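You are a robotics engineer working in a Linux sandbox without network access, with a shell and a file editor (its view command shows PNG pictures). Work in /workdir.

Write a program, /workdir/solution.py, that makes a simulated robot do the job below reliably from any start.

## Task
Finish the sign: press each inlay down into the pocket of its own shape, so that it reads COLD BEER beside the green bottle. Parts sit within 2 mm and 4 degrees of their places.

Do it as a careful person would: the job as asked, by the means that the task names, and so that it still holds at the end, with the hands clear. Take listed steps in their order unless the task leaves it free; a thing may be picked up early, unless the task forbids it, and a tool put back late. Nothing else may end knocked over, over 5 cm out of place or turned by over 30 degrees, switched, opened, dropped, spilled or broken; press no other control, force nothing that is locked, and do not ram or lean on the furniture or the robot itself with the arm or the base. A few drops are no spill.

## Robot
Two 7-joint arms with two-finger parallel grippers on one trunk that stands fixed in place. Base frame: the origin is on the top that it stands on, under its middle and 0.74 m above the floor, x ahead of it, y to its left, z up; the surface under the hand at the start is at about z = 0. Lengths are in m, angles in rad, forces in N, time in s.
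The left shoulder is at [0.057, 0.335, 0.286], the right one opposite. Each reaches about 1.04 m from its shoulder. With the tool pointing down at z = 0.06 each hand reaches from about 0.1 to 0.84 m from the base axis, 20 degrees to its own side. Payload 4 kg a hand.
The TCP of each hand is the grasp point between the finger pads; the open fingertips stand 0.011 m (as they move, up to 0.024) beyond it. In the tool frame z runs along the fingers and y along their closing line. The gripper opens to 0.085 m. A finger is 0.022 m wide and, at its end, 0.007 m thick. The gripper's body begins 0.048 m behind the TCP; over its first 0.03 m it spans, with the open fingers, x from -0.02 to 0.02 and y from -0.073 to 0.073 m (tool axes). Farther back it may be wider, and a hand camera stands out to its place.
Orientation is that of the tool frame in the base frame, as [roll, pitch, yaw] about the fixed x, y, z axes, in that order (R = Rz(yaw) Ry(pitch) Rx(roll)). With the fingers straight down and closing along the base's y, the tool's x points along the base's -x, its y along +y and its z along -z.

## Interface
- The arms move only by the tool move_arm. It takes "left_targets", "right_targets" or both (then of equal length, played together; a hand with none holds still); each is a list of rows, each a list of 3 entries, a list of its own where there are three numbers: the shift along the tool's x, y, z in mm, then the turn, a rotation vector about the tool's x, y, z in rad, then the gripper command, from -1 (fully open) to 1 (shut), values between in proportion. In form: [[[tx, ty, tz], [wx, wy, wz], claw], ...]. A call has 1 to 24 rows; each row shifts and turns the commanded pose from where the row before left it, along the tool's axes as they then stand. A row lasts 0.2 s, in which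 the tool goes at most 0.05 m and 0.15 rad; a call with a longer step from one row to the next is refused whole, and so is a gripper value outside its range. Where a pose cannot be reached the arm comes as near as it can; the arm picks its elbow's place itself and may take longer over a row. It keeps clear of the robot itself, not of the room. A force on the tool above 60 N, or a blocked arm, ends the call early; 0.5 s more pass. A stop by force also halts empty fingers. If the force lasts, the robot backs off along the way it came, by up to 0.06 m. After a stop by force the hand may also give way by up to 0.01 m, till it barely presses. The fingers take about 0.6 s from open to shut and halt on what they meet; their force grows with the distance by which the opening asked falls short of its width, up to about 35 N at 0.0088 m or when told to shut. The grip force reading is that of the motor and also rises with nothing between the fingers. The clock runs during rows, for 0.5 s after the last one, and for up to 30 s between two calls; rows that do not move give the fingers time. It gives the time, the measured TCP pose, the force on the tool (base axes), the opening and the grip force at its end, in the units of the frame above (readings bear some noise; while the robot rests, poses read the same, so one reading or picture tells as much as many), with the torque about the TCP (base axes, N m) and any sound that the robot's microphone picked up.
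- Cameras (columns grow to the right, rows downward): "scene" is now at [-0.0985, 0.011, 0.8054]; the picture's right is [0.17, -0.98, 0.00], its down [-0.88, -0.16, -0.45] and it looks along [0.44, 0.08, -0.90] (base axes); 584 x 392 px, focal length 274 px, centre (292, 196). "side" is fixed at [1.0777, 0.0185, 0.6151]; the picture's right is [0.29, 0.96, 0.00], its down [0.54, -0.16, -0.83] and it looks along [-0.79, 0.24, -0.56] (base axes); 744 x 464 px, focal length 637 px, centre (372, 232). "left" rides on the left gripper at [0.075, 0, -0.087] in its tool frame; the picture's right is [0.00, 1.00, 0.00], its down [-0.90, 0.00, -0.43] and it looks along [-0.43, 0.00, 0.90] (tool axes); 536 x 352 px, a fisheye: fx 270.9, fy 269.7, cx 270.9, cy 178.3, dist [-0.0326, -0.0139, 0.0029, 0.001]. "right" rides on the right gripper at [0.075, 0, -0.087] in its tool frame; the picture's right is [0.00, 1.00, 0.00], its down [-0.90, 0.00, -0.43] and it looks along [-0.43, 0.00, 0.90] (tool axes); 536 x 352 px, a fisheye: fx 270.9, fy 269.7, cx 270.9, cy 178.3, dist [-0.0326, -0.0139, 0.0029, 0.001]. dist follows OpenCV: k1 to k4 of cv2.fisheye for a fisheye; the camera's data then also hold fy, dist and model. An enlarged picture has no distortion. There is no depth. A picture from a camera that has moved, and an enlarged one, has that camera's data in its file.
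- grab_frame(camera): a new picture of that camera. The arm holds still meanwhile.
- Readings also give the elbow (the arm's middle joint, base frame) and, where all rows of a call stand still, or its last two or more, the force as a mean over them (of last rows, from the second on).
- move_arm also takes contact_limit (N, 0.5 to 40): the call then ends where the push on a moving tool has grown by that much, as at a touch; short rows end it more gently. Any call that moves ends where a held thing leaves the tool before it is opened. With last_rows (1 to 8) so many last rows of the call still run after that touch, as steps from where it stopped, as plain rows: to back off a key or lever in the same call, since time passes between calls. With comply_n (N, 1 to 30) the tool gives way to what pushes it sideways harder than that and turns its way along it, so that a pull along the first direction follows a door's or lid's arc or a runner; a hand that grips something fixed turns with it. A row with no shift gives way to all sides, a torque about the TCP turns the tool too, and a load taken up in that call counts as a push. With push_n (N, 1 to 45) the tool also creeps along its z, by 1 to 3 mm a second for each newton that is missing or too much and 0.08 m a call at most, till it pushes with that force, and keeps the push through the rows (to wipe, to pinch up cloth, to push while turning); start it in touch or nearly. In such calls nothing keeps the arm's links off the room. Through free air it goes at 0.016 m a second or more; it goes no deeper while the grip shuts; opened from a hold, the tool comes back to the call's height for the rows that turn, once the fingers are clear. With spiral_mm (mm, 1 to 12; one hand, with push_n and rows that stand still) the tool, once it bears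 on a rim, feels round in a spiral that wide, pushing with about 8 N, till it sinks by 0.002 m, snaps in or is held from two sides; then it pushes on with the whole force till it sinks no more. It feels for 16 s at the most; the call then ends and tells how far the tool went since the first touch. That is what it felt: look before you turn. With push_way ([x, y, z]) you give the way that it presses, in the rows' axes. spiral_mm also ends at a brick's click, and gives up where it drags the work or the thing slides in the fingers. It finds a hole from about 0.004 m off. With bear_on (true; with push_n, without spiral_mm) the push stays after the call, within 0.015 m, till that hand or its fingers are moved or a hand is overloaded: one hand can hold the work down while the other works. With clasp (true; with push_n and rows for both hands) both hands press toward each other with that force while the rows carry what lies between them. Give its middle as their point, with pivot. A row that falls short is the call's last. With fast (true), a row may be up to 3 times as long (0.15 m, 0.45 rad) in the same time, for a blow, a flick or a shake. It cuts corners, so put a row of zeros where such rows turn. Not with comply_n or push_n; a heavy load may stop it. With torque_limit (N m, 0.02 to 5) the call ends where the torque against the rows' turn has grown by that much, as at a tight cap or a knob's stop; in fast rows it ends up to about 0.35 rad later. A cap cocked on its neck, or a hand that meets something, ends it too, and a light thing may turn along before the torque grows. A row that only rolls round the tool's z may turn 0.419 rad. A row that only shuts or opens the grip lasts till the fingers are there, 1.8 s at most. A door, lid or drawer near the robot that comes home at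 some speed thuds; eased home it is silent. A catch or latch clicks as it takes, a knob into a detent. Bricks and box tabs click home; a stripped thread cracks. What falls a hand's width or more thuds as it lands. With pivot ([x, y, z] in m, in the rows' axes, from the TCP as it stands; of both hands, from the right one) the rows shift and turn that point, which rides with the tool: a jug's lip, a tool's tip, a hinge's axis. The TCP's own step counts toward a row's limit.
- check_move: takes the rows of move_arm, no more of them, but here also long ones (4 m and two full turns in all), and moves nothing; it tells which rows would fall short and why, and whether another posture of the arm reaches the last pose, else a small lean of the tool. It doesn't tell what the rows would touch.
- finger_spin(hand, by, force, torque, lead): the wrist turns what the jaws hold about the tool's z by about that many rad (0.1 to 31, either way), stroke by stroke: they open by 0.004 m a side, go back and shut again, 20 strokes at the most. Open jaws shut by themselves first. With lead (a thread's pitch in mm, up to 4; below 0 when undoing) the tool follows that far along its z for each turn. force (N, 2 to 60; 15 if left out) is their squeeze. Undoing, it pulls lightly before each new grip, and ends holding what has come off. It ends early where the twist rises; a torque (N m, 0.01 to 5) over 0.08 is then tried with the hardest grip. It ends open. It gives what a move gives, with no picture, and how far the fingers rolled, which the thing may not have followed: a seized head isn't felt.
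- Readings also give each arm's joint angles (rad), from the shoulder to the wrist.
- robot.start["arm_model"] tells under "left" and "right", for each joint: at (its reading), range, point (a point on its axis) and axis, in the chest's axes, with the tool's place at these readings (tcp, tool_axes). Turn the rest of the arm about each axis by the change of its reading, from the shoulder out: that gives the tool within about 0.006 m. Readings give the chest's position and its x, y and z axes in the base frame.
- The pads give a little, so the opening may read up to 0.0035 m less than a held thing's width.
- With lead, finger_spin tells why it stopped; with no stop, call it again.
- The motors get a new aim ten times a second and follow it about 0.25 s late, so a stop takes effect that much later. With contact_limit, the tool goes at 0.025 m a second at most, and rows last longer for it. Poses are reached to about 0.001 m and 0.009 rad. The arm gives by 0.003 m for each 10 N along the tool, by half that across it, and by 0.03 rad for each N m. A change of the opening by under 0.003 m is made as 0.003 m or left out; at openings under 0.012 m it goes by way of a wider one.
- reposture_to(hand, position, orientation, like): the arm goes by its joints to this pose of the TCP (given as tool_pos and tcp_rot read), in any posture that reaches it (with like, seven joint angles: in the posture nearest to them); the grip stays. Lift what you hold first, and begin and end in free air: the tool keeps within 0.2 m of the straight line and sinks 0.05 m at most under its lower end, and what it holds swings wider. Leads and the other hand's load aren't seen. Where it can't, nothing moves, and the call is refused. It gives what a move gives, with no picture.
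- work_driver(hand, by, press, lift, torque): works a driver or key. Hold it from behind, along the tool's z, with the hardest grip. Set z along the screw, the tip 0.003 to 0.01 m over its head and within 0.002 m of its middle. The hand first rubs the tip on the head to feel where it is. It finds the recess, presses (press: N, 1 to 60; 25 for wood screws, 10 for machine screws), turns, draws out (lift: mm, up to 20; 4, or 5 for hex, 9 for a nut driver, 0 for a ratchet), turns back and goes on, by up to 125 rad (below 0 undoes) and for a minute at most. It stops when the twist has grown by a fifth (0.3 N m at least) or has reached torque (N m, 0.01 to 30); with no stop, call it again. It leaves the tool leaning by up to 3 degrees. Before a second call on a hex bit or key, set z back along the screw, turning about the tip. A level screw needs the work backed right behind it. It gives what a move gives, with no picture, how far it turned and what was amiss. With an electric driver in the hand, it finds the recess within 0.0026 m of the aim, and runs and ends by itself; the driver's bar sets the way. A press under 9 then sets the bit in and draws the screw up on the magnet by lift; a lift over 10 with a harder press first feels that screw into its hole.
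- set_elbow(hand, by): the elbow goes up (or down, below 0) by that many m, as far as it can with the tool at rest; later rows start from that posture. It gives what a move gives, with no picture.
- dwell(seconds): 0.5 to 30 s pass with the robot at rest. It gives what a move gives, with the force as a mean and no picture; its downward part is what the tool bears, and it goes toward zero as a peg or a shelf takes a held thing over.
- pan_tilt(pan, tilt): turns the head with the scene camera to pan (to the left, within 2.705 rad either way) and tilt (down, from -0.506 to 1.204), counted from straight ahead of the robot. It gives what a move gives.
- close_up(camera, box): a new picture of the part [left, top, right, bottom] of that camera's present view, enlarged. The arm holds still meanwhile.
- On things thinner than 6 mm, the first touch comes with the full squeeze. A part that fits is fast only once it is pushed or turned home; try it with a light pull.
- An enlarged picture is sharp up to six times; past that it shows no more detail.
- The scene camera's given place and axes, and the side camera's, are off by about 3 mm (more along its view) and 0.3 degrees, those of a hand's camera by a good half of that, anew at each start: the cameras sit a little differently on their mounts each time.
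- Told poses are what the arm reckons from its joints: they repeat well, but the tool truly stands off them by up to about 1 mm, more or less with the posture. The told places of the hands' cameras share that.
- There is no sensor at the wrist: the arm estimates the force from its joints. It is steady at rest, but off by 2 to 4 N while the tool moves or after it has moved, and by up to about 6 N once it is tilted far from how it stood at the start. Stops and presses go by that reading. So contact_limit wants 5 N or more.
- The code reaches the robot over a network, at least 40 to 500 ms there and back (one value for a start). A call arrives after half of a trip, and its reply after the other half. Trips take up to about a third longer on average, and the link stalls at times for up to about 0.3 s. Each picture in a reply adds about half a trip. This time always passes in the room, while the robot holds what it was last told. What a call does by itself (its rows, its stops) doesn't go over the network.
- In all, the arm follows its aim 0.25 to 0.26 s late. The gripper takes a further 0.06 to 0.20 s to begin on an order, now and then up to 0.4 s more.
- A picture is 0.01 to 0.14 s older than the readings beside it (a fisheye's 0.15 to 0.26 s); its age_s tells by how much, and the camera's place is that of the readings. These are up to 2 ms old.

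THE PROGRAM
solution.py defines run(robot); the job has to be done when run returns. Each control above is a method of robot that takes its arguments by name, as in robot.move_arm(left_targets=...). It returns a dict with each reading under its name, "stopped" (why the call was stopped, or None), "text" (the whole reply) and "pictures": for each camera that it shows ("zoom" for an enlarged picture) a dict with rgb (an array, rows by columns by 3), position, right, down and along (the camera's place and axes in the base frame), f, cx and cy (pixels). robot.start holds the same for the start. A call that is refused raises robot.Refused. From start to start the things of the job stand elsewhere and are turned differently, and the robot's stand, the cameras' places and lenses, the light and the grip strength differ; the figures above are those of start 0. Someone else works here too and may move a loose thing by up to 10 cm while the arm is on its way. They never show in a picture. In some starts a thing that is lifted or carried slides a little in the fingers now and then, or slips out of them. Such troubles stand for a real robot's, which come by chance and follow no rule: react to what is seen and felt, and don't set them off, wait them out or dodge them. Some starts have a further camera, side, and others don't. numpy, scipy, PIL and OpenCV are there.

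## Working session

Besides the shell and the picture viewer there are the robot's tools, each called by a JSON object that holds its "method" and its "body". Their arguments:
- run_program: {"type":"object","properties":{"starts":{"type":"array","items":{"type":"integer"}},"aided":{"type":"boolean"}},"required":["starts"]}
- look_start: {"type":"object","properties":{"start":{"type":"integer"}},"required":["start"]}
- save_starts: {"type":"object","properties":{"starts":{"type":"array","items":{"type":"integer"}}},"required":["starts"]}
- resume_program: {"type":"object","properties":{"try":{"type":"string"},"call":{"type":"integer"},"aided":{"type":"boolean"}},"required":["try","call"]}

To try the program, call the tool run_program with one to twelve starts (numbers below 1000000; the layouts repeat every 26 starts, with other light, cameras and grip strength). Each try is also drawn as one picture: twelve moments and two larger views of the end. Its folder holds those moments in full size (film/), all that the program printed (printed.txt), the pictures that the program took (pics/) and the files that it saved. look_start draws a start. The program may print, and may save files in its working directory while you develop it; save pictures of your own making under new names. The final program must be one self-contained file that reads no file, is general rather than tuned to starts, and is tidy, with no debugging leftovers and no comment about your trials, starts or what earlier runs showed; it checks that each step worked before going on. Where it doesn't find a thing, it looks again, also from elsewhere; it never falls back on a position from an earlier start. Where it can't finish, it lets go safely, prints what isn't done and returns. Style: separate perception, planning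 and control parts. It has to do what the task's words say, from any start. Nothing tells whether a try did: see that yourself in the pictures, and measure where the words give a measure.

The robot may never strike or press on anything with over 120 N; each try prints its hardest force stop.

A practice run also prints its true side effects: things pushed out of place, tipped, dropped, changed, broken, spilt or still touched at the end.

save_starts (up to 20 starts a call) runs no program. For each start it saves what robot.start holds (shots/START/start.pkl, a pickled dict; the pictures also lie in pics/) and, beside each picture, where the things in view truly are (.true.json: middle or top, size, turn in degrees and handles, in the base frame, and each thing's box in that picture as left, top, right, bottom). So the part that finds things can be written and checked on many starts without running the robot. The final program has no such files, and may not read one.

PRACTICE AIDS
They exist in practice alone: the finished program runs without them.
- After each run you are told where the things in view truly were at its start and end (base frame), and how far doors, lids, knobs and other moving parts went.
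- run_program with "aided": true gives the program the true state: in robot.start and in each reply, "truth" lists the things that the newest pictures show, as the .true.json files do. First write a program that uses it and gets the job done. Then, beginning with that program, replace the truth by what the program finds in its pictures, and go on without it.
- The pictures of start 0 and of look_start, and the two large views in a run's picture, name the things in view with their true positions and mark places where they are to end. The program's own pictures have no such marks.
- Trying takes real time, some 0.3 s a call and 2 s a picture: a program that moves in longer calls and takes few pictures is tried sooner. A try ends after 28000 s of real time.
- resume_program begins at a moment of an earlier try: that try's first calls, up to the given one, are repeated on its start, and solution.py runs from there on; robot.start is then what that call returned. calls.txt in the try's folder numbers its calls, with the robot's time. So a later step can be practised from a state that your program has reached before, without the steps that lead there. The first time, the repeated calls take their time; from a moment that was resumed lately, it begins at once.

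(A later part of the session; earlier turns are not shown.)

{"method": "run_program", "body": {"starts": [1,2,3,4,5,6,7,8,9,10,11,12], "aided": true}}

```text
start 1: the program ran to its end; ended at 11 s after 9 calls; force stops 0; side effects: none; picture: runs/007_start1/film.png
truly, at the start (base frame, m): letter-c inlay middle [0.455, 0.226, 0.009], turned 136.0 degrees; letter-o inlay middle [0.131, -0.109, 0.009], turned 78.0 degrees; letter-l inlay middle [0.388, 0.31, 0.009], turned 97.0 degrees; letter-d inlay middle [0.412, -0.048, 0.009], turned -128.0 degrees; letter-b inlay middle [0.271, 0.353, 0.009], turned -30.0 degrees; letter-e inlay middle [0.487, -0.019, 0.009], turned 161.0 degrees; letter-e inlay middle [0.433, 0.131, 0.009], turned -161.0 degrees; letter-r inlay middle [0.393, -0.199, 0.009], turned 12.0 degrees; bottle-shaped inlay middle [0.117, 0.216, 0.009], turned 52.0 degrees; sign board middle [0.285, 0.13, 0.009], turned 90.0 degrees
truly, at the end (base frame, m): letter-c inlay middle [0.455, 0.226, 0.009], turned 136.0 degrees; letter-o inlay middle [0.131, -0.109, 0.009], turned 78.0 degrees; letter-l inlay middle [0.388, 0.31, 0.009], turned 97.0 degrees; letter-d inlay middle [0.412, -0.048, 0.009], turned -128.0 degrees; letter-b inlay middle [0.271, 0.353, 0.009], turned -30.0 degrees; letter-e inlay middle [0.487, -0.019, 0.009], turned 161.0 degrees; letter-e inlay middle [0.433, 0.131, 0.009], turned -161.0 degrees; letter-r inlay middle [0.393, -0.199, 0.009], turned 12.0 degrees; bottle-shaped inlay middle [0.117, 0.216, 0.009], turned 52.0 degrees; handle hoop middle [0.185, -0.448, 0.041], turned 0.0 degrees
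left True [0.162 0.696 0.25 ] [-0.719, 0.265, 0.737, 1.806, -0.192, 1.143, -1.927] [0.142, 0.4108, 0.691]
right True [ 0.435 -0.386  0.25 ] [0.192, 0.234, 0.429, 1.801, -0.11, 1.127, 2.412] [0.1599, -0.3169, 0.6939]

start 2: the program ran to its end; ended at 10 s after 9 calls; force stops 0; side effects: none; picture: runs/007_start2/film.png
truly, at the start (base frame, m): letter-c inlay middle [0.443, 0.191, 0.009], turned -107.0 degrees; letter-o inlay middle [0.262, -0.132, 0.009], turned 15.0 degrees; letter-l inlay middle [0.466, 0.3, 0.009], turned -110.0 degrees; letter-d inlay middle [0.427, 0.033, 0.009], turned -167.0 degrees; letter-b inlay middle [0.337, 0.327, 0.009], turned 160.0 degrees; letter-e inlay middle [0.504, 0.056, 0.009], turned 11.0 degrees; letter-e inlay middle [0.424, 0.116, 0.009], turned 117.0 degrees; letter-r inlay middle [0.425, -0.06, 0.009], turned -59.0 degrees; bottle-shaped inlay middle [0.156, 0.283, 0.009], turned 164.0 degrees; sign board middle [0.285, 0.13, 0.009], turned 90.0 degrees
truly, at the end (base frame, m): letter-c inlay middle [0.443, 0.191, 0.009], turned -107.0 degrees; letter-o inlay middle [0.262, -0.132, 0.009], turned 15.0 degrees; letter-l inlay middle [0.466, 0.3, 0.009], turned -110.0 degrees; letter-d inlay middle [0.427, 0.033, 0.009], turned -167.0 degrees; letter-b inlay middle [0.337, 0.327, 0.009], turned 160.0 degrees; letter-e inlay middle [0.504, 0.056, 0.009], turned 11.0 degrees; letter-e inlay middle [0.424, 0.116, 0.009], turned 117.0 degrees; letter-r inlay middle [0.425, -0.06, 0.009], turned -59.0 degrees; bottle-shaped inlay middle [0.156, 0.283, 0.009], turned 164.0 degrees; handle hoop middle [0.185, -0.448, 0.041], turned 0.0 degrees
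left True [0.162 0.696 0.25 ] [-0.653, 0.279, 0.831, 1.812, -0.227, 1.147, -1.881] [0.1512, 0.4091, 0.6889]
right True [ 0.436 -0.387  0.251] [0.206, 0.237, 0.443, 1.796, -0.108, 1.133, 2.416] [0.1609, -0.315, 0.6939]

start 3: the program ran to its end; ended at 7 s after 9 calls; force stops 0; side effects: none; picture: runs/007_start3/film.png
truly, at the start (base frame, m): letter-c inlay middle [0.5, 0.126, 0.009], turned -158.0 degrees; letter-o inlay middle [0.149, 0.011, 0.009], turned -99.0 degrees; letter-l inlay middle [0.426, 0.295, 0.009], turned 15.0 degrees; letter-d inlay middle [0.464, -0.138, 0.009], turned -6.0 degrees; letter-b inlay middle [0.355, 0.324, 0.009], turned -120.0 degrees; letter-e inlay middle [0.44, -0.03, 0.009], turned -55.0 degrees; letter-e inlay middle [0.422, 0.111, 0.009], turned -156.0 degrees; letter-r inlay middle [0.357, -0.149, 0.009], turned -161.0 degrees; bottle-shaped inlay middle [0.06, 0.212, 0.009], turned -122.0 degrees; sign board middle [0.285, 0.13, 0.009], turned 90.0 degrees
truly, at the end (base frame, m): letter-c inlay middle [0.5, 0.126, 0.009], turned -158.0 degrees; letter-o inlay middle [0.149, 0.011, 0.009], turned -99.0 degrees; letter-l inlay middle [0.426, 0.295, 0.009], turned 15.0 degrees; letter-d inlay middle [0.464, -0.138, 0.009], turned -6.0 degrees; letter-b inlay middle [0.355, 0.324, 0.009], turned -120.0 degrees; letter-e inlay middle [0.44, -0.03, 0.009], turned -55.0 degrees; letter-e inlay middle [0.422, 0.111, 0.009], turned -156.0 degrees; letter-r inlay middle [0.357, -0.149, 0.009], turned -161.0 degrees; bottle-shaped inlay middle [0.06, 0.212, 0.009], turned -122.0 degrees; handle hoop middle [0.185, -0.448, 0.041], turned 0.0 degrees
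left True [0.16  0.696 0.25 ] [-0.674, 0.278, 0.813, 1.806, -0.227, 1.154, -1.88] [0.1487, 0.411, 0.6891]
right True [ 0.435 -0.388  0.25 ] [0.138, 0.236, 0.365, 1.794, -0.094, 1.133, 2.4] [0.16, -0.3219, 0.6941]

start 4: the program ran to its end; ended at 8 s after 9 calls; force stops 0; side effects: none; picture: runs/007_start4/film.png
truly, at the start (base frame, m): letter-c inlay middle [0.515, 0.211, 0.009], turned -28.0 degrees; letter-o inlay middle [0.153, -0.047, 0.009], turned -78.0 degrees; letter-l inlay middle [0.473, 0.335, 0.009], turned 153.0 degrees; letter-d inlay middle [0.384, -0.172, 0.009], turned -41.0 degrees; letter-b inlay middle [0.377, 0.346, 0.009], turned 91.0 degrees; letter-e inlay middle [0.421, 0.038, 0.009], turned 109.0 degrees; letter-e inlay middle [0.407, 0.16, 0.009], turned 13.0 degrees; letter-r inlay middle [0.338, -0.072, 0.009], turned 29.0 degrees; bottle-shaped inlay middle [0.249, 0.343, 0.009], turned -43.0 degrees; sign board middle [0.285, 0.13, 0.009], turned 90.0 degrees
truly, at the end (base frame, m): letter-c inlay middle [0.515, 0.211, 0.009], turned -28.0 degrees; letter-o inlay middle [0.153, -0.047, 0.009], turned -78.0 degrees; letter-l inlay middle [0.473, 0.335, 0.009], turned 153.0 degrees; letter-d inlay middle [0.384, -0.172, 0.009], turned -41.0 degrees; letter-b inlay middle [0.377, 0.346, 0.009], turned 91.0 degrees; letter-e inlay middle [0.421, 0.038, 0.009], turned 109.0 degrees; letter-e inlay middle [0.407, 0.16, 0.009], turned 13.0 degrees; letter-r inlay middle [0.338, -0.072, 0.009], turned 29.0 degrees; bottle-shaped inlay middle [0.249, 0.343, 0.009], turned -43.0 degrees; handle hoop middle [0.185, -0.448, 0.041], turned 0.0 degrees
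left True [0.162 0.697 0.25 ] [-0.876, 0.246, 0.532, 1.798, -0.136, 1.134, -1.983] [0.1229, 0.415, 0.693]
right True [ 0.435 -0.387  0.25 ] [0.161, 0.232, 0.393, 1.799, -0.099, 1.126, 2.402] [0.159, -0.3201, 0.695]

start 5: the program ran to its end; ended at 10 s after 9 calls; force stops 0; side effects: none; picture: runs/007_start5/film.png
truly, at the start (base frame, m): letter-c inlay middle [0.502, 0.231, 0.009], turned -65.0 degrees; letter-o inlay middle [0.207, -0.138, 0.009], turned -15.0 degrees; letter-l inlay middle [0.498, 0.318, 0.009], turned 41.0 degrees; letter-d inlay middle [0.424, -0.032, 0.009], turned 35.0 degrees; letter-b inlay middle [0.412, 0.276, 0.009], turned -158.0 degrees; letter-e inlay middle [0.415, 0.119, 0.009], turned 132.0 degrees; letter-e inlay middle [0.43, 0.196, 0.009], turned -31.0 degrees; letter-r inlay middle [0.336, -0.062, 0.009], turned -159.0 degrees; bottle-shaped inlay middle [0.115, 0.213, 0.009], turned -108.0 degrees; sign board middle [0.285, 0.13, 0.009], turned 90.0 degrees
truly, at the end (base frame, m): letter-c inlay middle [0.502, 0.231, 0.009], turned -65.0 degrees; letter-o inlay middle [0.207, -0.138, 0.009], turned -15.0 degrees; letter-l inlay middle [0.498, 0.318, 0.009], turned 41.0 degrees; letter-d inlay middle [0.424, -0.032, 0.009], turned 35.0 degrees; letter-b inlay middle [0.412, 0.276, 0.009], turned -158.0 degrees; letter-e inlay middle [0.415, 0.119, 0.009], turned 132.0 degrees; letter-e inlay middle [0.43, 0.196, 0.009], turned -31.0 degrees; letter-r inlay middle [0.336, -0.062, 0.009], turned -159.0 degrees; bottle-shaped inlay middle [0.115, 0.213, 0.009], turned -108.0 degrees; handle hoop middle [0.185, -0.448, 0.041], turned 0.0 degrees
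left True [0.163 0.696 0.251] [-0.696, 0.271, 0.766, 1.803, -0.202, 1.15, -1.909] [0.145, 0.4101, 0.6901]
right True [ 0.437 -0.386  0.251] [0.223, 0.239, 0.468, 1.796, -0.12, 1.134, 2.424] [0.1609, -0.3132, 0.6941]

start 6: the program ran to its end; ended at 11 s after 9 calls; force stops 0; side effects: none; picture: runs/007_start6/film.png
truly, at the start (base frame, m): letter-c inlay middle [0.472, 0.215, 0.009], turned -58.0 degrees; letter-o inlay middle [0.113, -0.041, 0.009], turned 38.0 degrees; letter-l inlay middle [0.477, 0.324, 0.009], turned -123.0 degrees; letter-d inlay middle [0.45, -0.037, 0.009], turned -58.0 degrees; letter-b inlay middle [0.37, 0.342, 0.009], turned 46.0 degrees; letter-e inlay middle [0.419, 0.041, 0.009], turned -170.0 degrees; letter-e inlay middle [0.452, 0.111, 0.009], turned 104.0 degrees; letter-r inlay middle [0.26, -0.058, 0.009], turned 89.0 degrees; bottle-shaped inlay middle [0.191, 0.349, 0.009], turned 85.0 degrees; sign board middle [0.285, 0.13, 0.009], turned 90.0 degrees
truly, at the end (base frame, m): letter-c inlay middle [0.472, 0.215, 0.009], turned -58.0 degrees; letter-o inlay middle [0.113, -0.041, 0.009], turned 38.0 degrees; letter-l inlay middle [0.477, 0.324, 0.009], turned -123.0 degrees; letter-d inlay middle [0.45, -0.037, 0.009], turned -58.0 degrees; letter-b inlay middle [0.37, 0.342, 0.009], turned 46.0 degrees; letter-e inlay middle [0.419, 0.041, 0.009], turned -170.0 degrees; letter-e inlay middle [0.452, 0.111, 0.009], turned 104.0 degrees; letter-r inlay middle [0.26, -0.058, 0.009], turned 89.0 degrees; bottle-shaped inlay middle [0.191, 0.349, 0.009], turned 85.0 degrees; handle hoop middle [0.185, -0.448, 0.041], turned 0.0 degrees
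left True [0.161 0.696 0.249] [-0.459, 0.361, 1.138, 1.815, -0.353, 1.19, -1.735] [0.1939, 0.4059, 0.6769]
right True [ 0.436 -0.387  0.249] [0.232, 0.239, 0.48, 1.801, -0.12, 1.127, 2.429] [0.161, -0.312, 0.6942]

start 7: the program ran to its end; ended at 10 s after 9 calls; force stops 0; side effects: none; picture: runs/007_start7/film.png
truly, at the start (base frame, m): letter-c inlay middle [0.41, 0.154, 0.009], turned 104.0 degrees; letter-o inlay middle [0.122, 0.06, 0.009], turned -83.0 degrees; letter-l inlay middle [0.449, 0.269, 0.009], turned 137.0 degrees; letter-d inlay middle [0.338, -0.143, 0.009], turned 166.0 degrees; letter-b inlay middle [0.37, 0.347, 0.009], turned -124.0 degrees; letter-e inlay middle [0.302, -0.065, 0.009], turned -176.0 degrees; letter-e inlay middle [0.484, 0.18, 0.009], turned 136.0 degrees; letter-r inlay middle [0.175, -0.156, 0.009], turned 74.0 degrees; bottle-shaped inlay middle [0.236, 0.326, 0.009], turned 105.0 degrees; sign board middle [0.285, 0.13, 0.009], turned 90.0 degrees
truly, at the end (base frame, m): letter-c inlay middle [0.41, 0.154, 0.009], turned 104.0 degrees; letter-o inlay middle [0.122, 0.06, 0.009], turned -83.0 degrees; letter-l inlay middle [0.449, 0.269, 0.009], turned 137.0 degrees; letter-d inlay middle [0.338, -0.143, 0.009], turned 166.0 degrees; letter-b inlay middle [0.37, 0.347, 0.009], turned -124.0 degrees; letter-e inlay middle [0.302, -0.065, 0.009], turned -176.0 degrees; letter-e inlay middle [0.484, 0.18, 0.009], turned 136.0 degrees; letter-r inlay middle [0.175, -0.156, 0.009], turned 74.0 degrees; bottle-shaped inlay middle [0.236, 0.326, 0.009], turned 105.0 degrees; handle hoop middle [0.185, -0.448, 0.041], turned 0.0 degrees
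left True [0.163 0.696 0.249] [-0.757, 0.258, 0.684, 1.806, -0.178, 1.14, -1.941] [0.1359, 0.4119, 0.692]
right True [ 0.436 -0.386  0.25 ] [0.192, 0.237, 0.428, 1.796, -0.108, 1.131, 2.414] [0.1611, -0.3158, 0.6941]

start 8: the program ran to its end; ended at 8 s after 9 calls; force stops 0; side effects: none; picture: runs/007_start8/film.png
truly, at the start (base frame, m): letter-c inlay middle [0.486, 0.219, 0.009], turned -75.0 degrees; letter-o inlay middle [0.197, -0.079, 0.009], turned -75.0 degrees; letter-l inlay middle [0.489, 0.34, 0.009], turned 26.0 degrees; letter-d inlay middle [0.464, -0.15, 0.009], turned -58.0 degrees; letter-b inlay middle [0.405, 0.273, 0.009], turned -7.0 degrees; letter-e inlay middle [0.429, -0.013, 0.009], turned -90.0 degrees; letter-e inlay middle [0.423, 0.077, 0.009], turned 35.0 degrees; letter-r inlay middle [0.332, -0.131, 0.009], turned 9.0 degrees; bottle-shaped inlay middle [0.104, 0.196, 0.009], turned 91.0 degrees; sign board middle [0.285, 0.13, 0.009], turned 90.0 degrees
truly, at the end (base frame, m): letter-c inlay middle [0.486, 0.219, 0.009], turned -75.0 degrees; letter-o inlay middle [0.197, -0.079, 0.009], turned -75.0 degrees; letter-l inlay middle [0.489, 0.34, 0.009], turned 26.0 degrees; letter-d inlay middle [0.464, -0.15, 0.009], turned -58.0 degrees; letter-b inlay middle [0.405, 0.273, 0.009], turned -7.0 degrees; letter-e inlay middle [0.429, -0.013, 0.009], turned -90.0 degrees; letter-e inlay middle [0.423, 0.077, 0.009], turned 35.0 degrees; letter-r inlay middle [0.332, -0.131, 0.009], turned 9.0 degrees; bottle-shaped inlay middle [0.104, 0.196, 0.009], turned 91.0 degrees; handle hoop middle [0.185, -0.448, 0.041], turned 0.0 degrees
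left True [0.163 0.696 0.25 ] [-0.637, 0.286, 0.855, 1.808, -0.237, 1.154, -1.871] [0.155, 0.4098, 0.6881]
right True [ 0.435 -0.387  0.25 ] [0.201, 0.241, 0.449, 1.796, -0.117, 1.134, 2.428] [0.162, -0.3151, 0.6939]

start 9: the program ran to its end; ended at 11 s after 9 calls; force stops 0; side effects: none; picture: runs/007_start9/film.png
truly, at the start (base frame, m): letter-c inlay middle [0.467, 0.251, 0.009], turned 71.0 degrees; letter-o inlay middle [0.125, -0.1, 0.009], turned 51.0 degrees; letter-l inlay middle [0.458, 0.36, 0.009], turned 97.0 degrees; letter-d inlay middle [0.476, -0.128, 0.009], turned -145.0 degrees; letter-b inlay middle [0.362, 0.347, 0.009], turned -62.0 degrees; letter-e inlay middle [0.478, 0.028, 0.009], turned 157.0 degrees; letter-e inlay middle [0.421, 0.164, 0.009], turned -51.0 degrees; letter-r inlay middle [0.361, -0.102, 0.009], turned -20.0 degrees; bottle-shaped inlay middle [0.24, 0.32, 0.009], turned 99.0 degrees; sign board middle [0.285, 0.13, 0.009], turned 90.0 degrees
truly, at the end (base frame, m): letter-c inlay middle [0.467, 0.251, 0.009], turned 71.0 degrees; letter-o inlay middle [0.125, -0.1, 0.009], turned 51.0 degrees; letter-l inlay middle [0.458, 0.36, 0.009], turned 97.0 degrees; letter-d inlay middle [0.476, -0.128, 0.009], turned -145.0 degrees; letter-b inlay middle [0.362, 0.347, 0.009], turned -62.0 degrees; letter-e inlay middle [0.478, 0.028, 0.009], turned 157.0 degrees; letter-e inlay middle [0.421, 0.164, 0.009], turned -51.0 degrees; letter-r inlay middle [0.361, -0.102, 0.009], turned -20.0 degrees; bottle-shaped inlay middle [0.24, 0.32, 0.009], turned 99.0 degrees; handle hoop middle [0.185, -0.448, 0.041], turned 0.0 degrees
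left True [0.163 0.696 0.25 ] [-0.782, 0.253, 0.651, 1.805, -0.168, 1.136, -1.955] [0.1328, 0.412, 0.6919]
right True [ 0.435 -0.386  0.25 ] [0.206, 0.234, 0.445, 1.801, -0.112, 1.127, 2.421] [0.1589, -0.3151, 0.6948]

start 10: the program ran to its end; ended at 8 s after 9 calls; force stops 0; side effects: none; picture: runs/007_start10/film.png
truly, at the start (base frame, m): letter-c inlay middle [0.423, 0.25, 0.009], turned -130.0 degrees; letter-o inlay middle [0.146, 0.047, 0.009], turned 43.0 degrees; letter-l inlay middle [0.44, 0.352, 0.009], turned -152.0 degrees; letter-d inlay middle [0.48, -0.087, 0.009], turned 149.0 degrees; letter-b inlay middle [0.319, 0.346, 0.009], turned -178.0 degrees; letter-e inlay middle [0.416, 0.106, 0.009], turned 84.0 degrees; letter-e inlay middle [0.41, -0.043, 0.009], turned 90.0 degrees; letter-r inlay middle [0.305, -0.11, 0.009], turned 170.0 degrees; bottle-shaped inlay middle [0.218, 0.361, 0.009], turned 46.0 degrees; sign board middle [0.285, 0.13, 0.009], turned 90.0 degrees
truly, at the end (base frame, m): letter-c inlay middle [0.423, 0.25, 0.009], turned -130.0 degrees; letter-o inlay middle [0.146, 0.047, 0.009], turned 43.0 degrees; letter-l inlay middle [0.44, 0.352, 0.009], turned -152.0 degrees; letter-d inlay middle [0.48, -0.087, 0.009], turned 149.0 degrees; letter-b inlay middle [0.319, 0.346, 0.009], turned -178.0 degrees; letter-e inlay middle [0.416, 0.106, 0.009], turned 84.0 degrees; letter-e inlay middle [0.41, -0.043, 0.009], turned 90.0 degrees; letter-r inlay middle [0.305, -0.11, 0.009], turned 170.0 degrees; bottle-shaped inlay middle [0.218, 0.361, 0.009], turned 46.0 degrees; handle hoop middle [0.185, -0.448, 0.041], turned 0.0 degrees
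left True [0.162 0.697 0.25 ] [-0.653, 0.284, 0.834, 1.805, -0.229, 1.155, -1.883] [0.153, 0.4099, 0.688]
right True [ 0.436 -0.387  0.25 ] [0.223, 0.239, 0.468, 1.798, -0.117, 1.133, 2.426] [0.1612, -0.313, 0.694]

start 11: the program ran to its end; ended at 8 s after 9 calls; force stops 0; side effects: none; picture: runs/007_start11/film.png
truly, at the start (base frame, m): letter-c inlay middle [0.51, 0.197, 0.009], turned -138.0 degrees; letter-o inlay middle [0.308, -0.132, 0.009], turned 67.0 degrees; letter-l inlay middle [0.431, 0.346, 0.009], turned 139.0 degrees; letter-d inlay middle [0.448, -0.157, 0.009], turned 155.0 degrees; letter-b inlay middle [0.426, 0.269, 0.009], turned 57.0 degrees; letter-e inlay middle [0.468, 0.035, 0.009], turned 113.0 degrees; letter-e inlay middle [0.469, 0.115, 0.009], turned -24.0 degrees; letter-r inlay middle [0.401, -0.066, 0.009], turned 14.0 degrees; bottle-shaped inlay middle [0.251, 0.349, 0.009], turned 90.0 degrees; sign board middle [0.285, 0.13, 0.009], turned 90.0 degrees
truly, at the end (base frame, m): letter-c inlay middle [0.51, 0.197, 0.009], turned -138.0 degrees; letter-o inlay middle [0.308, -0.132, 0.009], turned 67.0 degrees; letter-l inlay middle [0.431, 0.346, 0.009], turned 139.0 degrees; letter-d inlay middle [0.448, -0.157, 0.009], turned 155.0 degrees; letter-b inlay middle [0.426, 0.269, 0.009], turned 57.0 degrees; letter-e inlay middle [0.468, 0.035, 0.009], turned 113.0 degrees; letter-e inlay middle [0.469, 0.115, 0.009], turned -24.0 degrees; letter-r inlay middle [0.401, -0.066, 0.009], turned 14.0 degrees; bottle-shaped inlay middle [0.251, 0.349, 0.009], turned 90.0 degrees; handle hoop middle [0.185, -0.448, 0.041], turned 0.0 degrees
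left True [0.161 0.696 0.251] [-0.754, 0.262, 0.702, 1.801, -0.188, 1.148, -1.922] [0.1379, 0.4118, 0.6911]
right True [ 0.435 -0.385  0.25 ] [0.225, 0.239, 0.463, 1.799, -0.112, 1.131, 2.416] [0.161, -0.3132, 0.6938]

start 12: the program ran to its end; ended at 8 s after 9 calls; force stops 0; side effects: none; picture: runs/007_start12/film.png
truly, at the start (base frame, m): letter-c inlay middle [0.434, 0.178, 0.009], turned 32.0 degrees; letter-o inlay middle [0.191, -0.067, 0.009], turned 67.0 degrees; letter-l inlay middle [0.497, 0.354, 0.009], turned -148.0 degrees; letter-d inlay middle [0.426, -0.016, 0.009], turned -8.0 degrees; letter-b inlay middle [0.308, 0.341, 0.009], turned 176.0 degrees; letter-e inlay middle [0.504, -0.041, 0.009], turned 20.0 degrees; letter-e inlay middle [0.45, 0.071, 0.009], turned -15.0 degrees; letter-r inlay middle [0.335, -0.18, 0.009], turned -42.0 degrees; bottle-shaped inlay middle [0.17, 0.258, 0.009], turned -3.0 degrees; sign board middle [0.285, 0.13, 0.009], turned 90.0 degrees
truly, at the end (base frame, m): letter-c inlay middle [0.434, 0.178, 0.009], turned 32.0 degrees; letter-o inlay middle [0.191, -0.067, 0.009], turned 67.0 degrees; letter-l inlay middle [0.497, 0.354, 0.009], turned -148.0 degrees; letter-d inlay middle [0.426, -0.016, 0.009], turned -8.0 degrees; letter-b inlay middle [0.308, 0.341, 0.009], turned 176.0 degrees; letter-e inlay middle [0.504, -0.041, 0.009], turned 20.0 degrees; letter-e inlay middle [0.45, 0.071, 0.009], turned -15.0 degrees; letter-r inlay middle [0.335, -0.18, 0.009], turned -42.0 degrees; bottle-shaped inlay middle [0.17, 0.258, 0.009], turned -3.0 degrees; handle hoop middle [0.185, -0.448, 0.041], turned 0.0 degrees
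left True [0.162 0.696 0.25 ] [-0.469, 0.353, 1.114, 1.812, -0.339, 1.189, -1.756] [0.19, 0.4062, 0.679]
right True [ 0.435 -0.387  0.25 ] [0.232, 0.239, 0.482, 1.801, -0.12, 1.129, 2.433] [0.1612, -0.3121, 0.6942]
```

```bash
cd /workdir; ls; ls runs dev; cat dev/core.py
```

```text
dev
m0.png
m1.png
m2.png
pics
runs
shots
solution.py
start0
dev:
ba.pkl
ba.py
base.py
core.py
geo0.py
v1.py
v2.py
v3.py

runs:
002_start0
003_start0
004_start0
005_start0
006_start0
007_start1
007_start10
007_start11
007_start12
007_start2
007_start3
007_start4
007_start5
007_start6
007_start7
007_start8
007_start9
import cv2
import numpy as np
from scipy.ndimage import map_coordinates
from scipy.spatial.transform import Rotation

MM = 0.001
THICKNESS = 18 * MM
POCKET_DEPTH = 5 * MM
LEAD_IN = 0.5 * MM
BOARD_SIZE = (284, 158)
OUTLINES = {
    "C": [[(9, 0), (29, 0), (38, 9), (38, 17), (27, 17), (27, 14), (24, 11), (14, 11), (11, 14), (11, 34),
           (14, 37), (24, 37), (27, 34), (27, 31), (38, 31), (38, 39), (29, 48), (9, 48), (0, 39), (0, 9)]],
    "O": [[(9, 0), (29, 0), (38, 9), (38, 39), (29, 48), (9, 48), (0, 39), (0, 9)],
          [(14, 11), (11, 14), (11, 34), (14, 37), (24, 37), (27, 34), (27, 14), (24, 11)]],
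    "L": [[(0, 0), (38, 0), (38, 12), (12, 12), (12, 48), (0, 48)]],
    "D": [[(0, 0), (27, 0), (38, 11), (38, 37), (27, 48), (0, 48)],
          [(11, 11), (11, 37), (23, 37), (27, 33), (27, 15), (23, 11)]],
    "B": [[(0, 0), (31, 0), (38, 7), (38, 18), (32, 24), (38, 30), (38, 41), (31, 48), (0, 48)],
          [(11, 10), (11, 19), (26, 19), (26, 10)], [(11, 29), (11, 38), (26, 38), (26, 29)]],
    "E": [[(0, 0), (38, 0), (38, 10.5), (11, 10.5), (11, 19), (31, 19), (31, 29), (11, 29), (11, 37.5),
           (38, 37.5), (38, 48), (0, 48)]],
    "R": [[(0, 0), (11, 0), (11, 18), (18, 18), (26, 0), (38, 0), (29.5, 20.5), (38, 30), (38, 41), (31, 48),
           (0, 48)], [(11, 28), (11, 38), (26, 38), (26, 28)]],
    "bottle": [[(3, 0), (31, 0), (34, 3), (34, 67), (23.5, 86), (23, 112), (24.5, 113), (24.5, 120), (9.5, 120),
                (9.5, 113), (11, 112), (10.5, 86), (0, 67), (0, 3)]],
}
POCKETS = [("C", -104, 36), ("O", -52, 36), ("L", 0, 36), ("D", 52, 36),
           ("B", -104, -36), ("E", -52, -36), ("E", 0, -36), ("R", 52, -36), ("bottle", 106, 0)]


def frame(position=(0, 0, 0), turn=(0, 0, 0)):
    T = np.eye(4)
    T[:3, :3] = Rotation.from_rotvec(turn).as_matrix()
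    T[:3, 3] = position
    return T


def flat(x, y, z, yaw=0.0):
    return frame((x, y, z), (0, 0, yaw))

inv = np.linalg.inv

def apply(T, points):
    return np.asarray(points) @ T[:3, :3].T + T[:3, 3]


def twist(T):
    return np.r_[T[:3, 3], Rotation.from_matrix(T[:3, :3]).as_rotvec()]


def yaw_of(T):
    return np.arctan2(T[1, 0] - T[0, 1], T[0, 0] + T[1, 1])


def raised(T, dz):
    return flat(0, 0, dz) @ T


def with_z(points, z):
    return np.c_[points, np.broadcast_to(z, len(points))]


def sample_rings(rings, step=MM, margin=1.2 * MM):
    points, normals = [], []
    for ring in rings:
        for a, b in zip(ring, np.roll(ring, -1, axis=0)):
            length = np.linalg.norm(b - a)
            if length > 2 * margin:
                along = (b - a) / length
                count = int((length - 2 * margin) / step) + 1
                s = length / 2 + (np.arange(count) - (count - 1) / 2) * step
                points.append(a + s[:, None] * along)
                normals.append(np.tile([along[1], -along[0]], (count, 1)))
    return np.vstack(points), np.vstack(normals)


class Shape:
    CELL = 0.25 * MM
    def __init__(self, name, outline):
        self.name = name
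        self.half = np.max(outline[0], axis=0) * MM / 2
        self.rings = [np.array(ring) * MM - self.half for ring in outline]
        self.points, self.normals = sample_rings(self.rings)
        self.rim_points, self.rim_normals = sample_rings(self.rings[:1])
        self.bevel = 0.0 if name in ("B", "R", "bottle") else 0.5 * MM
        self.tint = np.float32([-1, 1, 0] if name == "bottle" else [0, 0.6, 0.4])
        self.origin = -self.half - 30 * MM
        mask = np.zeros(np.int32(-2 * self.origin[::-1] / self.CELL) + 1, np.uint8)
        cv2.fillPoly(mask, [np.int32(np.round((r - self.origin) / self.CELL * 16)) for r in self.rings], 1, shift=4)
        outside, inside = (cv2.distanceTransform(m, cv2.DIST_L2, 5) for m in (1 - mask, mask))
        self.field = (outside - inside) * self.CELL

    def distance(self, points):
        cell = (points[..., :2] - self.origin) / self.CELL
        return map_coordinates(self.field, [cell[..., 1], cell[..., 0]], order=1, mode="nearest")

    def hides(self, eye, points, margin, heights=np.linspace(-THICKNESS, 0, 7)):
        share = (heights[:, None] - points[:, 2]) / (eye[2] - points[:, 2])
        on_ray = points + share[..., None] * (eye - points)
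        return ((self.distance(on_ray) < margin) & (share > 0)).any(axis=0)

    def box(self, margin=0.0):
        x, y = self.half + margin
        return np.array([(a * x, b * y, z) for a in (-1, 0, 1) for b in (-1, 0, 1) for z in (0, -THICKNESS)])

    def edges(self, eye):
        p, n = self.points, self.normals
        slope = np.sum((eye[:2] - p) * n, axis=1) / eye[2]
        steep = np.where(slope > 0, 1.0, -slope)
        norm = np.hypot(1, steep)
        inset = self.bevel * (1 - 1 / norm)
        drop = self.bevel * (1 - steep / norm)
        return with_z(p - n * inset[:, None], -drop), with_z(n, 0)

    def pocket_edges(self, eye):
        p, n = self.rim_points, self.rim_normals
        slope = np.sum((p - eye[:2]) * n, axis=1) / eye[2]
        floor = slope > -0.1
        points = with_z(p + n * np.where(floor, -0.07 * MM, LEAD_IN)[:, None], np.where(floor, -POCKET_DEPTH, -0.2 * MM))
        keep = (slope > 0) | (slope < -0.2)
        return points[keep], with_z(n, 0)[keep]


SHAPES = {name: Shape(name, outline) for name, outline in OUTLINES.items()}


def camera_pose(data):
    T = np.eye(4)
    T[:3, :3] = Rotation.from_matrix(np.c_[data["right"], data["down"], data["along"]]).as_matrix()
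    T[:3, 3] = data["position"]
    return T


def to_pixels(lens, q):
    x, y, z = q[..., 0], q[..., 1], q[..., 2]
    if lens.get("model") == "fisheye":
        radius = np.maximum(np.hypot(x, y), 1e-9)
        angle = np.arctan2(radius, z)
        scale = angle * np.polyval(np.r_[lens["dist"][::-1], 1], angle ** 2) / radius
    else:
        scale = 1 / np.maximum(z, 1e-3)
    return np.stack([lens["cx"] + lens["f"] * x * scale, lens["cy"] + lens.get("fy", lens["f"]) * y * scale], axis=-1) - 0.5


class Picture:
    def __init__(self, data, correction=np.eye(4), tool=None, gap=0.0):
        self.lens = data
        self.rgb = cv2.GaussianBlur(np.float32(data["rgb"]), (0, 0), 0.7)
        self.told = camera_pose(data)
        self.pose = self.told @ correction
        self.tool, self.gap = tool, gap

    def pixels(self, points):
        return to_pixels(self.lens, apply(inv(self.pose), points))

    def inside(self, pixels, margin):
        height, width = self.rgb.shape[:2]
        return ((pixels > margin) & (pixels < np.array([width, height]) - 1 - margin)).all(axis=-1)

    def behind_fingers(self, points):
        if self.tool is None:
            return np.zeros(len(points), bool)
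        to_tool = inv(self.tool)
        eye, q = apply(to_tool, self.pose[:3, 3]), apply(to_tool, points)
        share = np.linspace(0, 0.8, 33)[:, None, None]
        x, y, z = np.moveaxis(q + share * (eye - q), -1, 0)
        side = abs(y) - self.gap / 2
        tip = fingertip(self.gap)
        finger = (abs(x) < 0.0125) & (z < tip + MM) & (side > -MM) & (side < 0.009 + 0.8 * np.maximum(tip - 0.01 - z, 0))
        body = (abs(x) < 0.022) & (abs(y) < 0.075) & (z < tip - 0.04)
        return (finger | body).any(axis=0)


def fingertip(gap):
    link = 0.05715
    return 0.011 + np.sqrt(link ** 2 - (gap / 2 - 0.005) ** 2) - np.sqrt(link ** 2 - 0.0375 ** 2)


def find_steps(picture, image, points, normals, reach):
    """Image places of the strongest bright-to-dark step across each edge point."""
    start = picture.pixels(points)
    along = picture.pixels(points + np.cross([0, 0, 1], normals) * 1e-4) - start
    along /= np.linalg.norm(along, axis=1)[:, None]
    across = along[:, ::-1] * [1, -1]
    across *= np.sign(np.sum((picture.pixels(points + normals * 1e-4) - start) * across, axis=1))[:, None]
    s = np.arange(-reach - 1, reach + 1.01, 0.5)
    at = start[:, None, None] + s[:, None, None] * across[:, None, None] + np.arange(-2, 3)[:, None] * along[:, None, None]
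    profile = map_coordinates(image, [at[..., 1], at[..., 0]], order=1, mode="nearest").mean(axis=2)
    fall = profile[:, :-2] - profile[:, 2:]
    i, j = np.arange(len(points)), np.clip(fall.argmax(axis=1), 1, fall.shape[1] - 2)
    before, peak, after = fall[i, j - 1], fall[i, j], fall[i, j + 1]
    offset = s[j + 1] + 0.25 * np.clip((before - after) / np.minimum(before - 2 * peak + after, -1e-9), -2, 2)
    clear = (peak > 1.5) & (peak >= before) & (peak >= after)
    return start + offset[:, None] * across, across, clear


class Fit:
    def __init__(self, pose, support, count, residual):
        self.pose, self.support, self.count, self.residual = pose, support, count, residual


def fit_edges(picture, edges, tint, guess, spread, reaches, blockers=(), prior=None, draw=None):
    image = picture.rgb @ np.float32(tint)
    pose, prior = guess, guess if prior is None else prior
    weight_prior = np.diag(1 / np.asarray(spread, float) ** 2)
    focal = picture.lens["f"]
    for reach in reaches:
        eye = apply(inv(pose), picture.pose[:3, 3])
        local, normals = edges(eye)
        points = apply(pose, local)
        pixel = np.median(apply(inv(picture.pose), points)[:, 2]) / focal
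        reach_px = max(2.0, np.ceil(reach / pixel))
        keep = picture.inside(picture.pixels(points), 4) & ~picture.behind_fingers(points)
        for shape, place in blockers:
            back = inv(place)
            keep &= ~shape.hides(apply(back, picture.pose[:3, 3]), apply(back, points), 1.5 * MM + reach)
        if keep.sum() < 12:
            return Fit(pose, 0.0, 0, np.inf)
        local, normals = local[keep], normals[keep]
        found, across, clear = find_steps(picture, image, points[keep], normals @ pose[:3, :3].T, reach_px)
        def misses(T):
            return np.sum((picture.pixels(apply(T, local)) - found) * across, axis=1) * pixel
        for scale in (0.6, 0.3, 0.2):
            miss = misses(pose)
            J = np.stack([misses(pose @ frame(d[:3], d[3:])) - miss for d in np.eye(6) * 1e-6], axis=1) / 1e-6
            w = clear / (1 + (miss / max(scale * reach, 0.5 * pixel)) ** 2) ** 2 / max(0.25 * MM, reach / 2) ** 2
            H = J.T @ (J * w[:, None]) + weight_prior
            step = -np.linalg.solve(H, J.T @ (w * miss) + weight_prior @ twist(inv(prior) @ pose))
            pose = pose @ frame(step[:3], step[3:])
    miss = misses(pose)
    good = clear & (abs(miss) < max(0.3 * MM, pixel))
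    if draw is not None:
        draw.append((picture.pixels(apply(pose, local)), found, good, miss, local, normals))
    return Fit(pose, good.mean(), int(good.sum()), float(np.median(abs(miss[clear]))) if clear.any() else np.inf)


def pocket_pose(index):
    _, x, y = POCKETS[index]
    return flat(x * MM, y * MM, 0)


def board_edges(indices, origin=np.eye(4)):
    def edges(eye):
        parts = []
        for index in indices:
            shift = (inv(origin) @ pocket_pose(index))[:3, 3]
            points, normals = SHAPES[POCKETS[index][0]].pocket_edges(eye - shift)
            parts.append((points + shift, normals))
        return np.vstack([p for p, _ in parts]), np.vstack([n for _, n in parts])
    return edges


FINGERS_DOWN = np.diag([-1.0, 1.0, -1.0, 1.0])
CAMERA_MOUNT = frame((0.075, 0, -0.087), (0, -0.4451, 0)) @ flat(0, 0, 0, np.pi / 2)


class Arm:
    def __init__(self, robot, hand):
        self.robot, self.hand = robot, hand
        self.lens = {k: v for k, v in robot.start["pictures"][hand].items()}
        self.correction = np.eye(4)
        self.claw = -1.0
        self.read(robot.start)
        self.aim = self.pose

    def read(self, reply):
        self.reply = reply
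        self.pose = np.eye(4)
        self.pose[:3, :3] = Rotation.from_euler("xyz", reply[self.hand + "_tcp_rot"]).as_matrix()
        self.pose[:3, 3] = reply[self.hand + "_tool_pos"]
        self.gap = reply[self.hand + "_finger_gap"]
        self.force = np.array(reply[self.hand + "_contact_force"])

    def rows(self, start, end, step=0.045, turn=0.14):
        spin = twist(inv(start) @ end)[3:]
        shift = end[:3, 3] - start[:3, 3]
        count = int(max(1, np.ceil(np.linalg.norm(shift) / step), np.ceil(np.linalg.norm(spin) / turn)))
        rows = []
        for i in range(count):
            axes = (start @ frame(turn=spin * i / count))[:3, :3]
            rows.append([(axes.T @ shift / count / MM).tolist(), (spin / count).tolist(), self.claw])
        return rows

    def move(self, *poses, rest=0, step=0.045, **options):
        rows, at = [], self.aim
        for pose in poses:
            rows += self.rows(at, pose, step)
            at = pose
        rows += [[[0, 0, 0], [0, 0, 0], self.claw]] * rest
        for i in range(0, len(rows), 24):
            self.read(self.robot.move_arm(**{self.hand + "_targets": rows[i:i + 24]}, **options))
            if self.reply["stopped"]:
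                break
        off = twist(inv(at) @ self.pose)
        arrived = np.linalg.norm(off[:3]) < 3 * MM and np.linalg.norm(off[3:]) < 0.02 and not self.reply["stopped"]
        self.aim = at if arrived else self.pose
        return arrived

    def set_gap(self, gap):
        self.claw = float(np.clip(1 - 2 * gap / 0.085, -1, 1))

    def look(self, points):
        pixels = to_pixels(self.lens, apply(inv(self.pose @ CAMERA_MOUNT @ self.correction), points))
        height, width = self.lens["rgb"].shape[:2]
        low = np.clip(np.floor(pixels.min(axis=0)), 0, [width - 20, height - 20])
        high = np.clip(np.ceil(pixels.max(axis=0)), low + 20, [width, height])
        data = self.robot.close_up(camera=self.hand, box=[int(v) for v in (*low, *high)])["pictures"]["zoom"]
        return Picture(data, self.correction, self.pose, self.gap)
```

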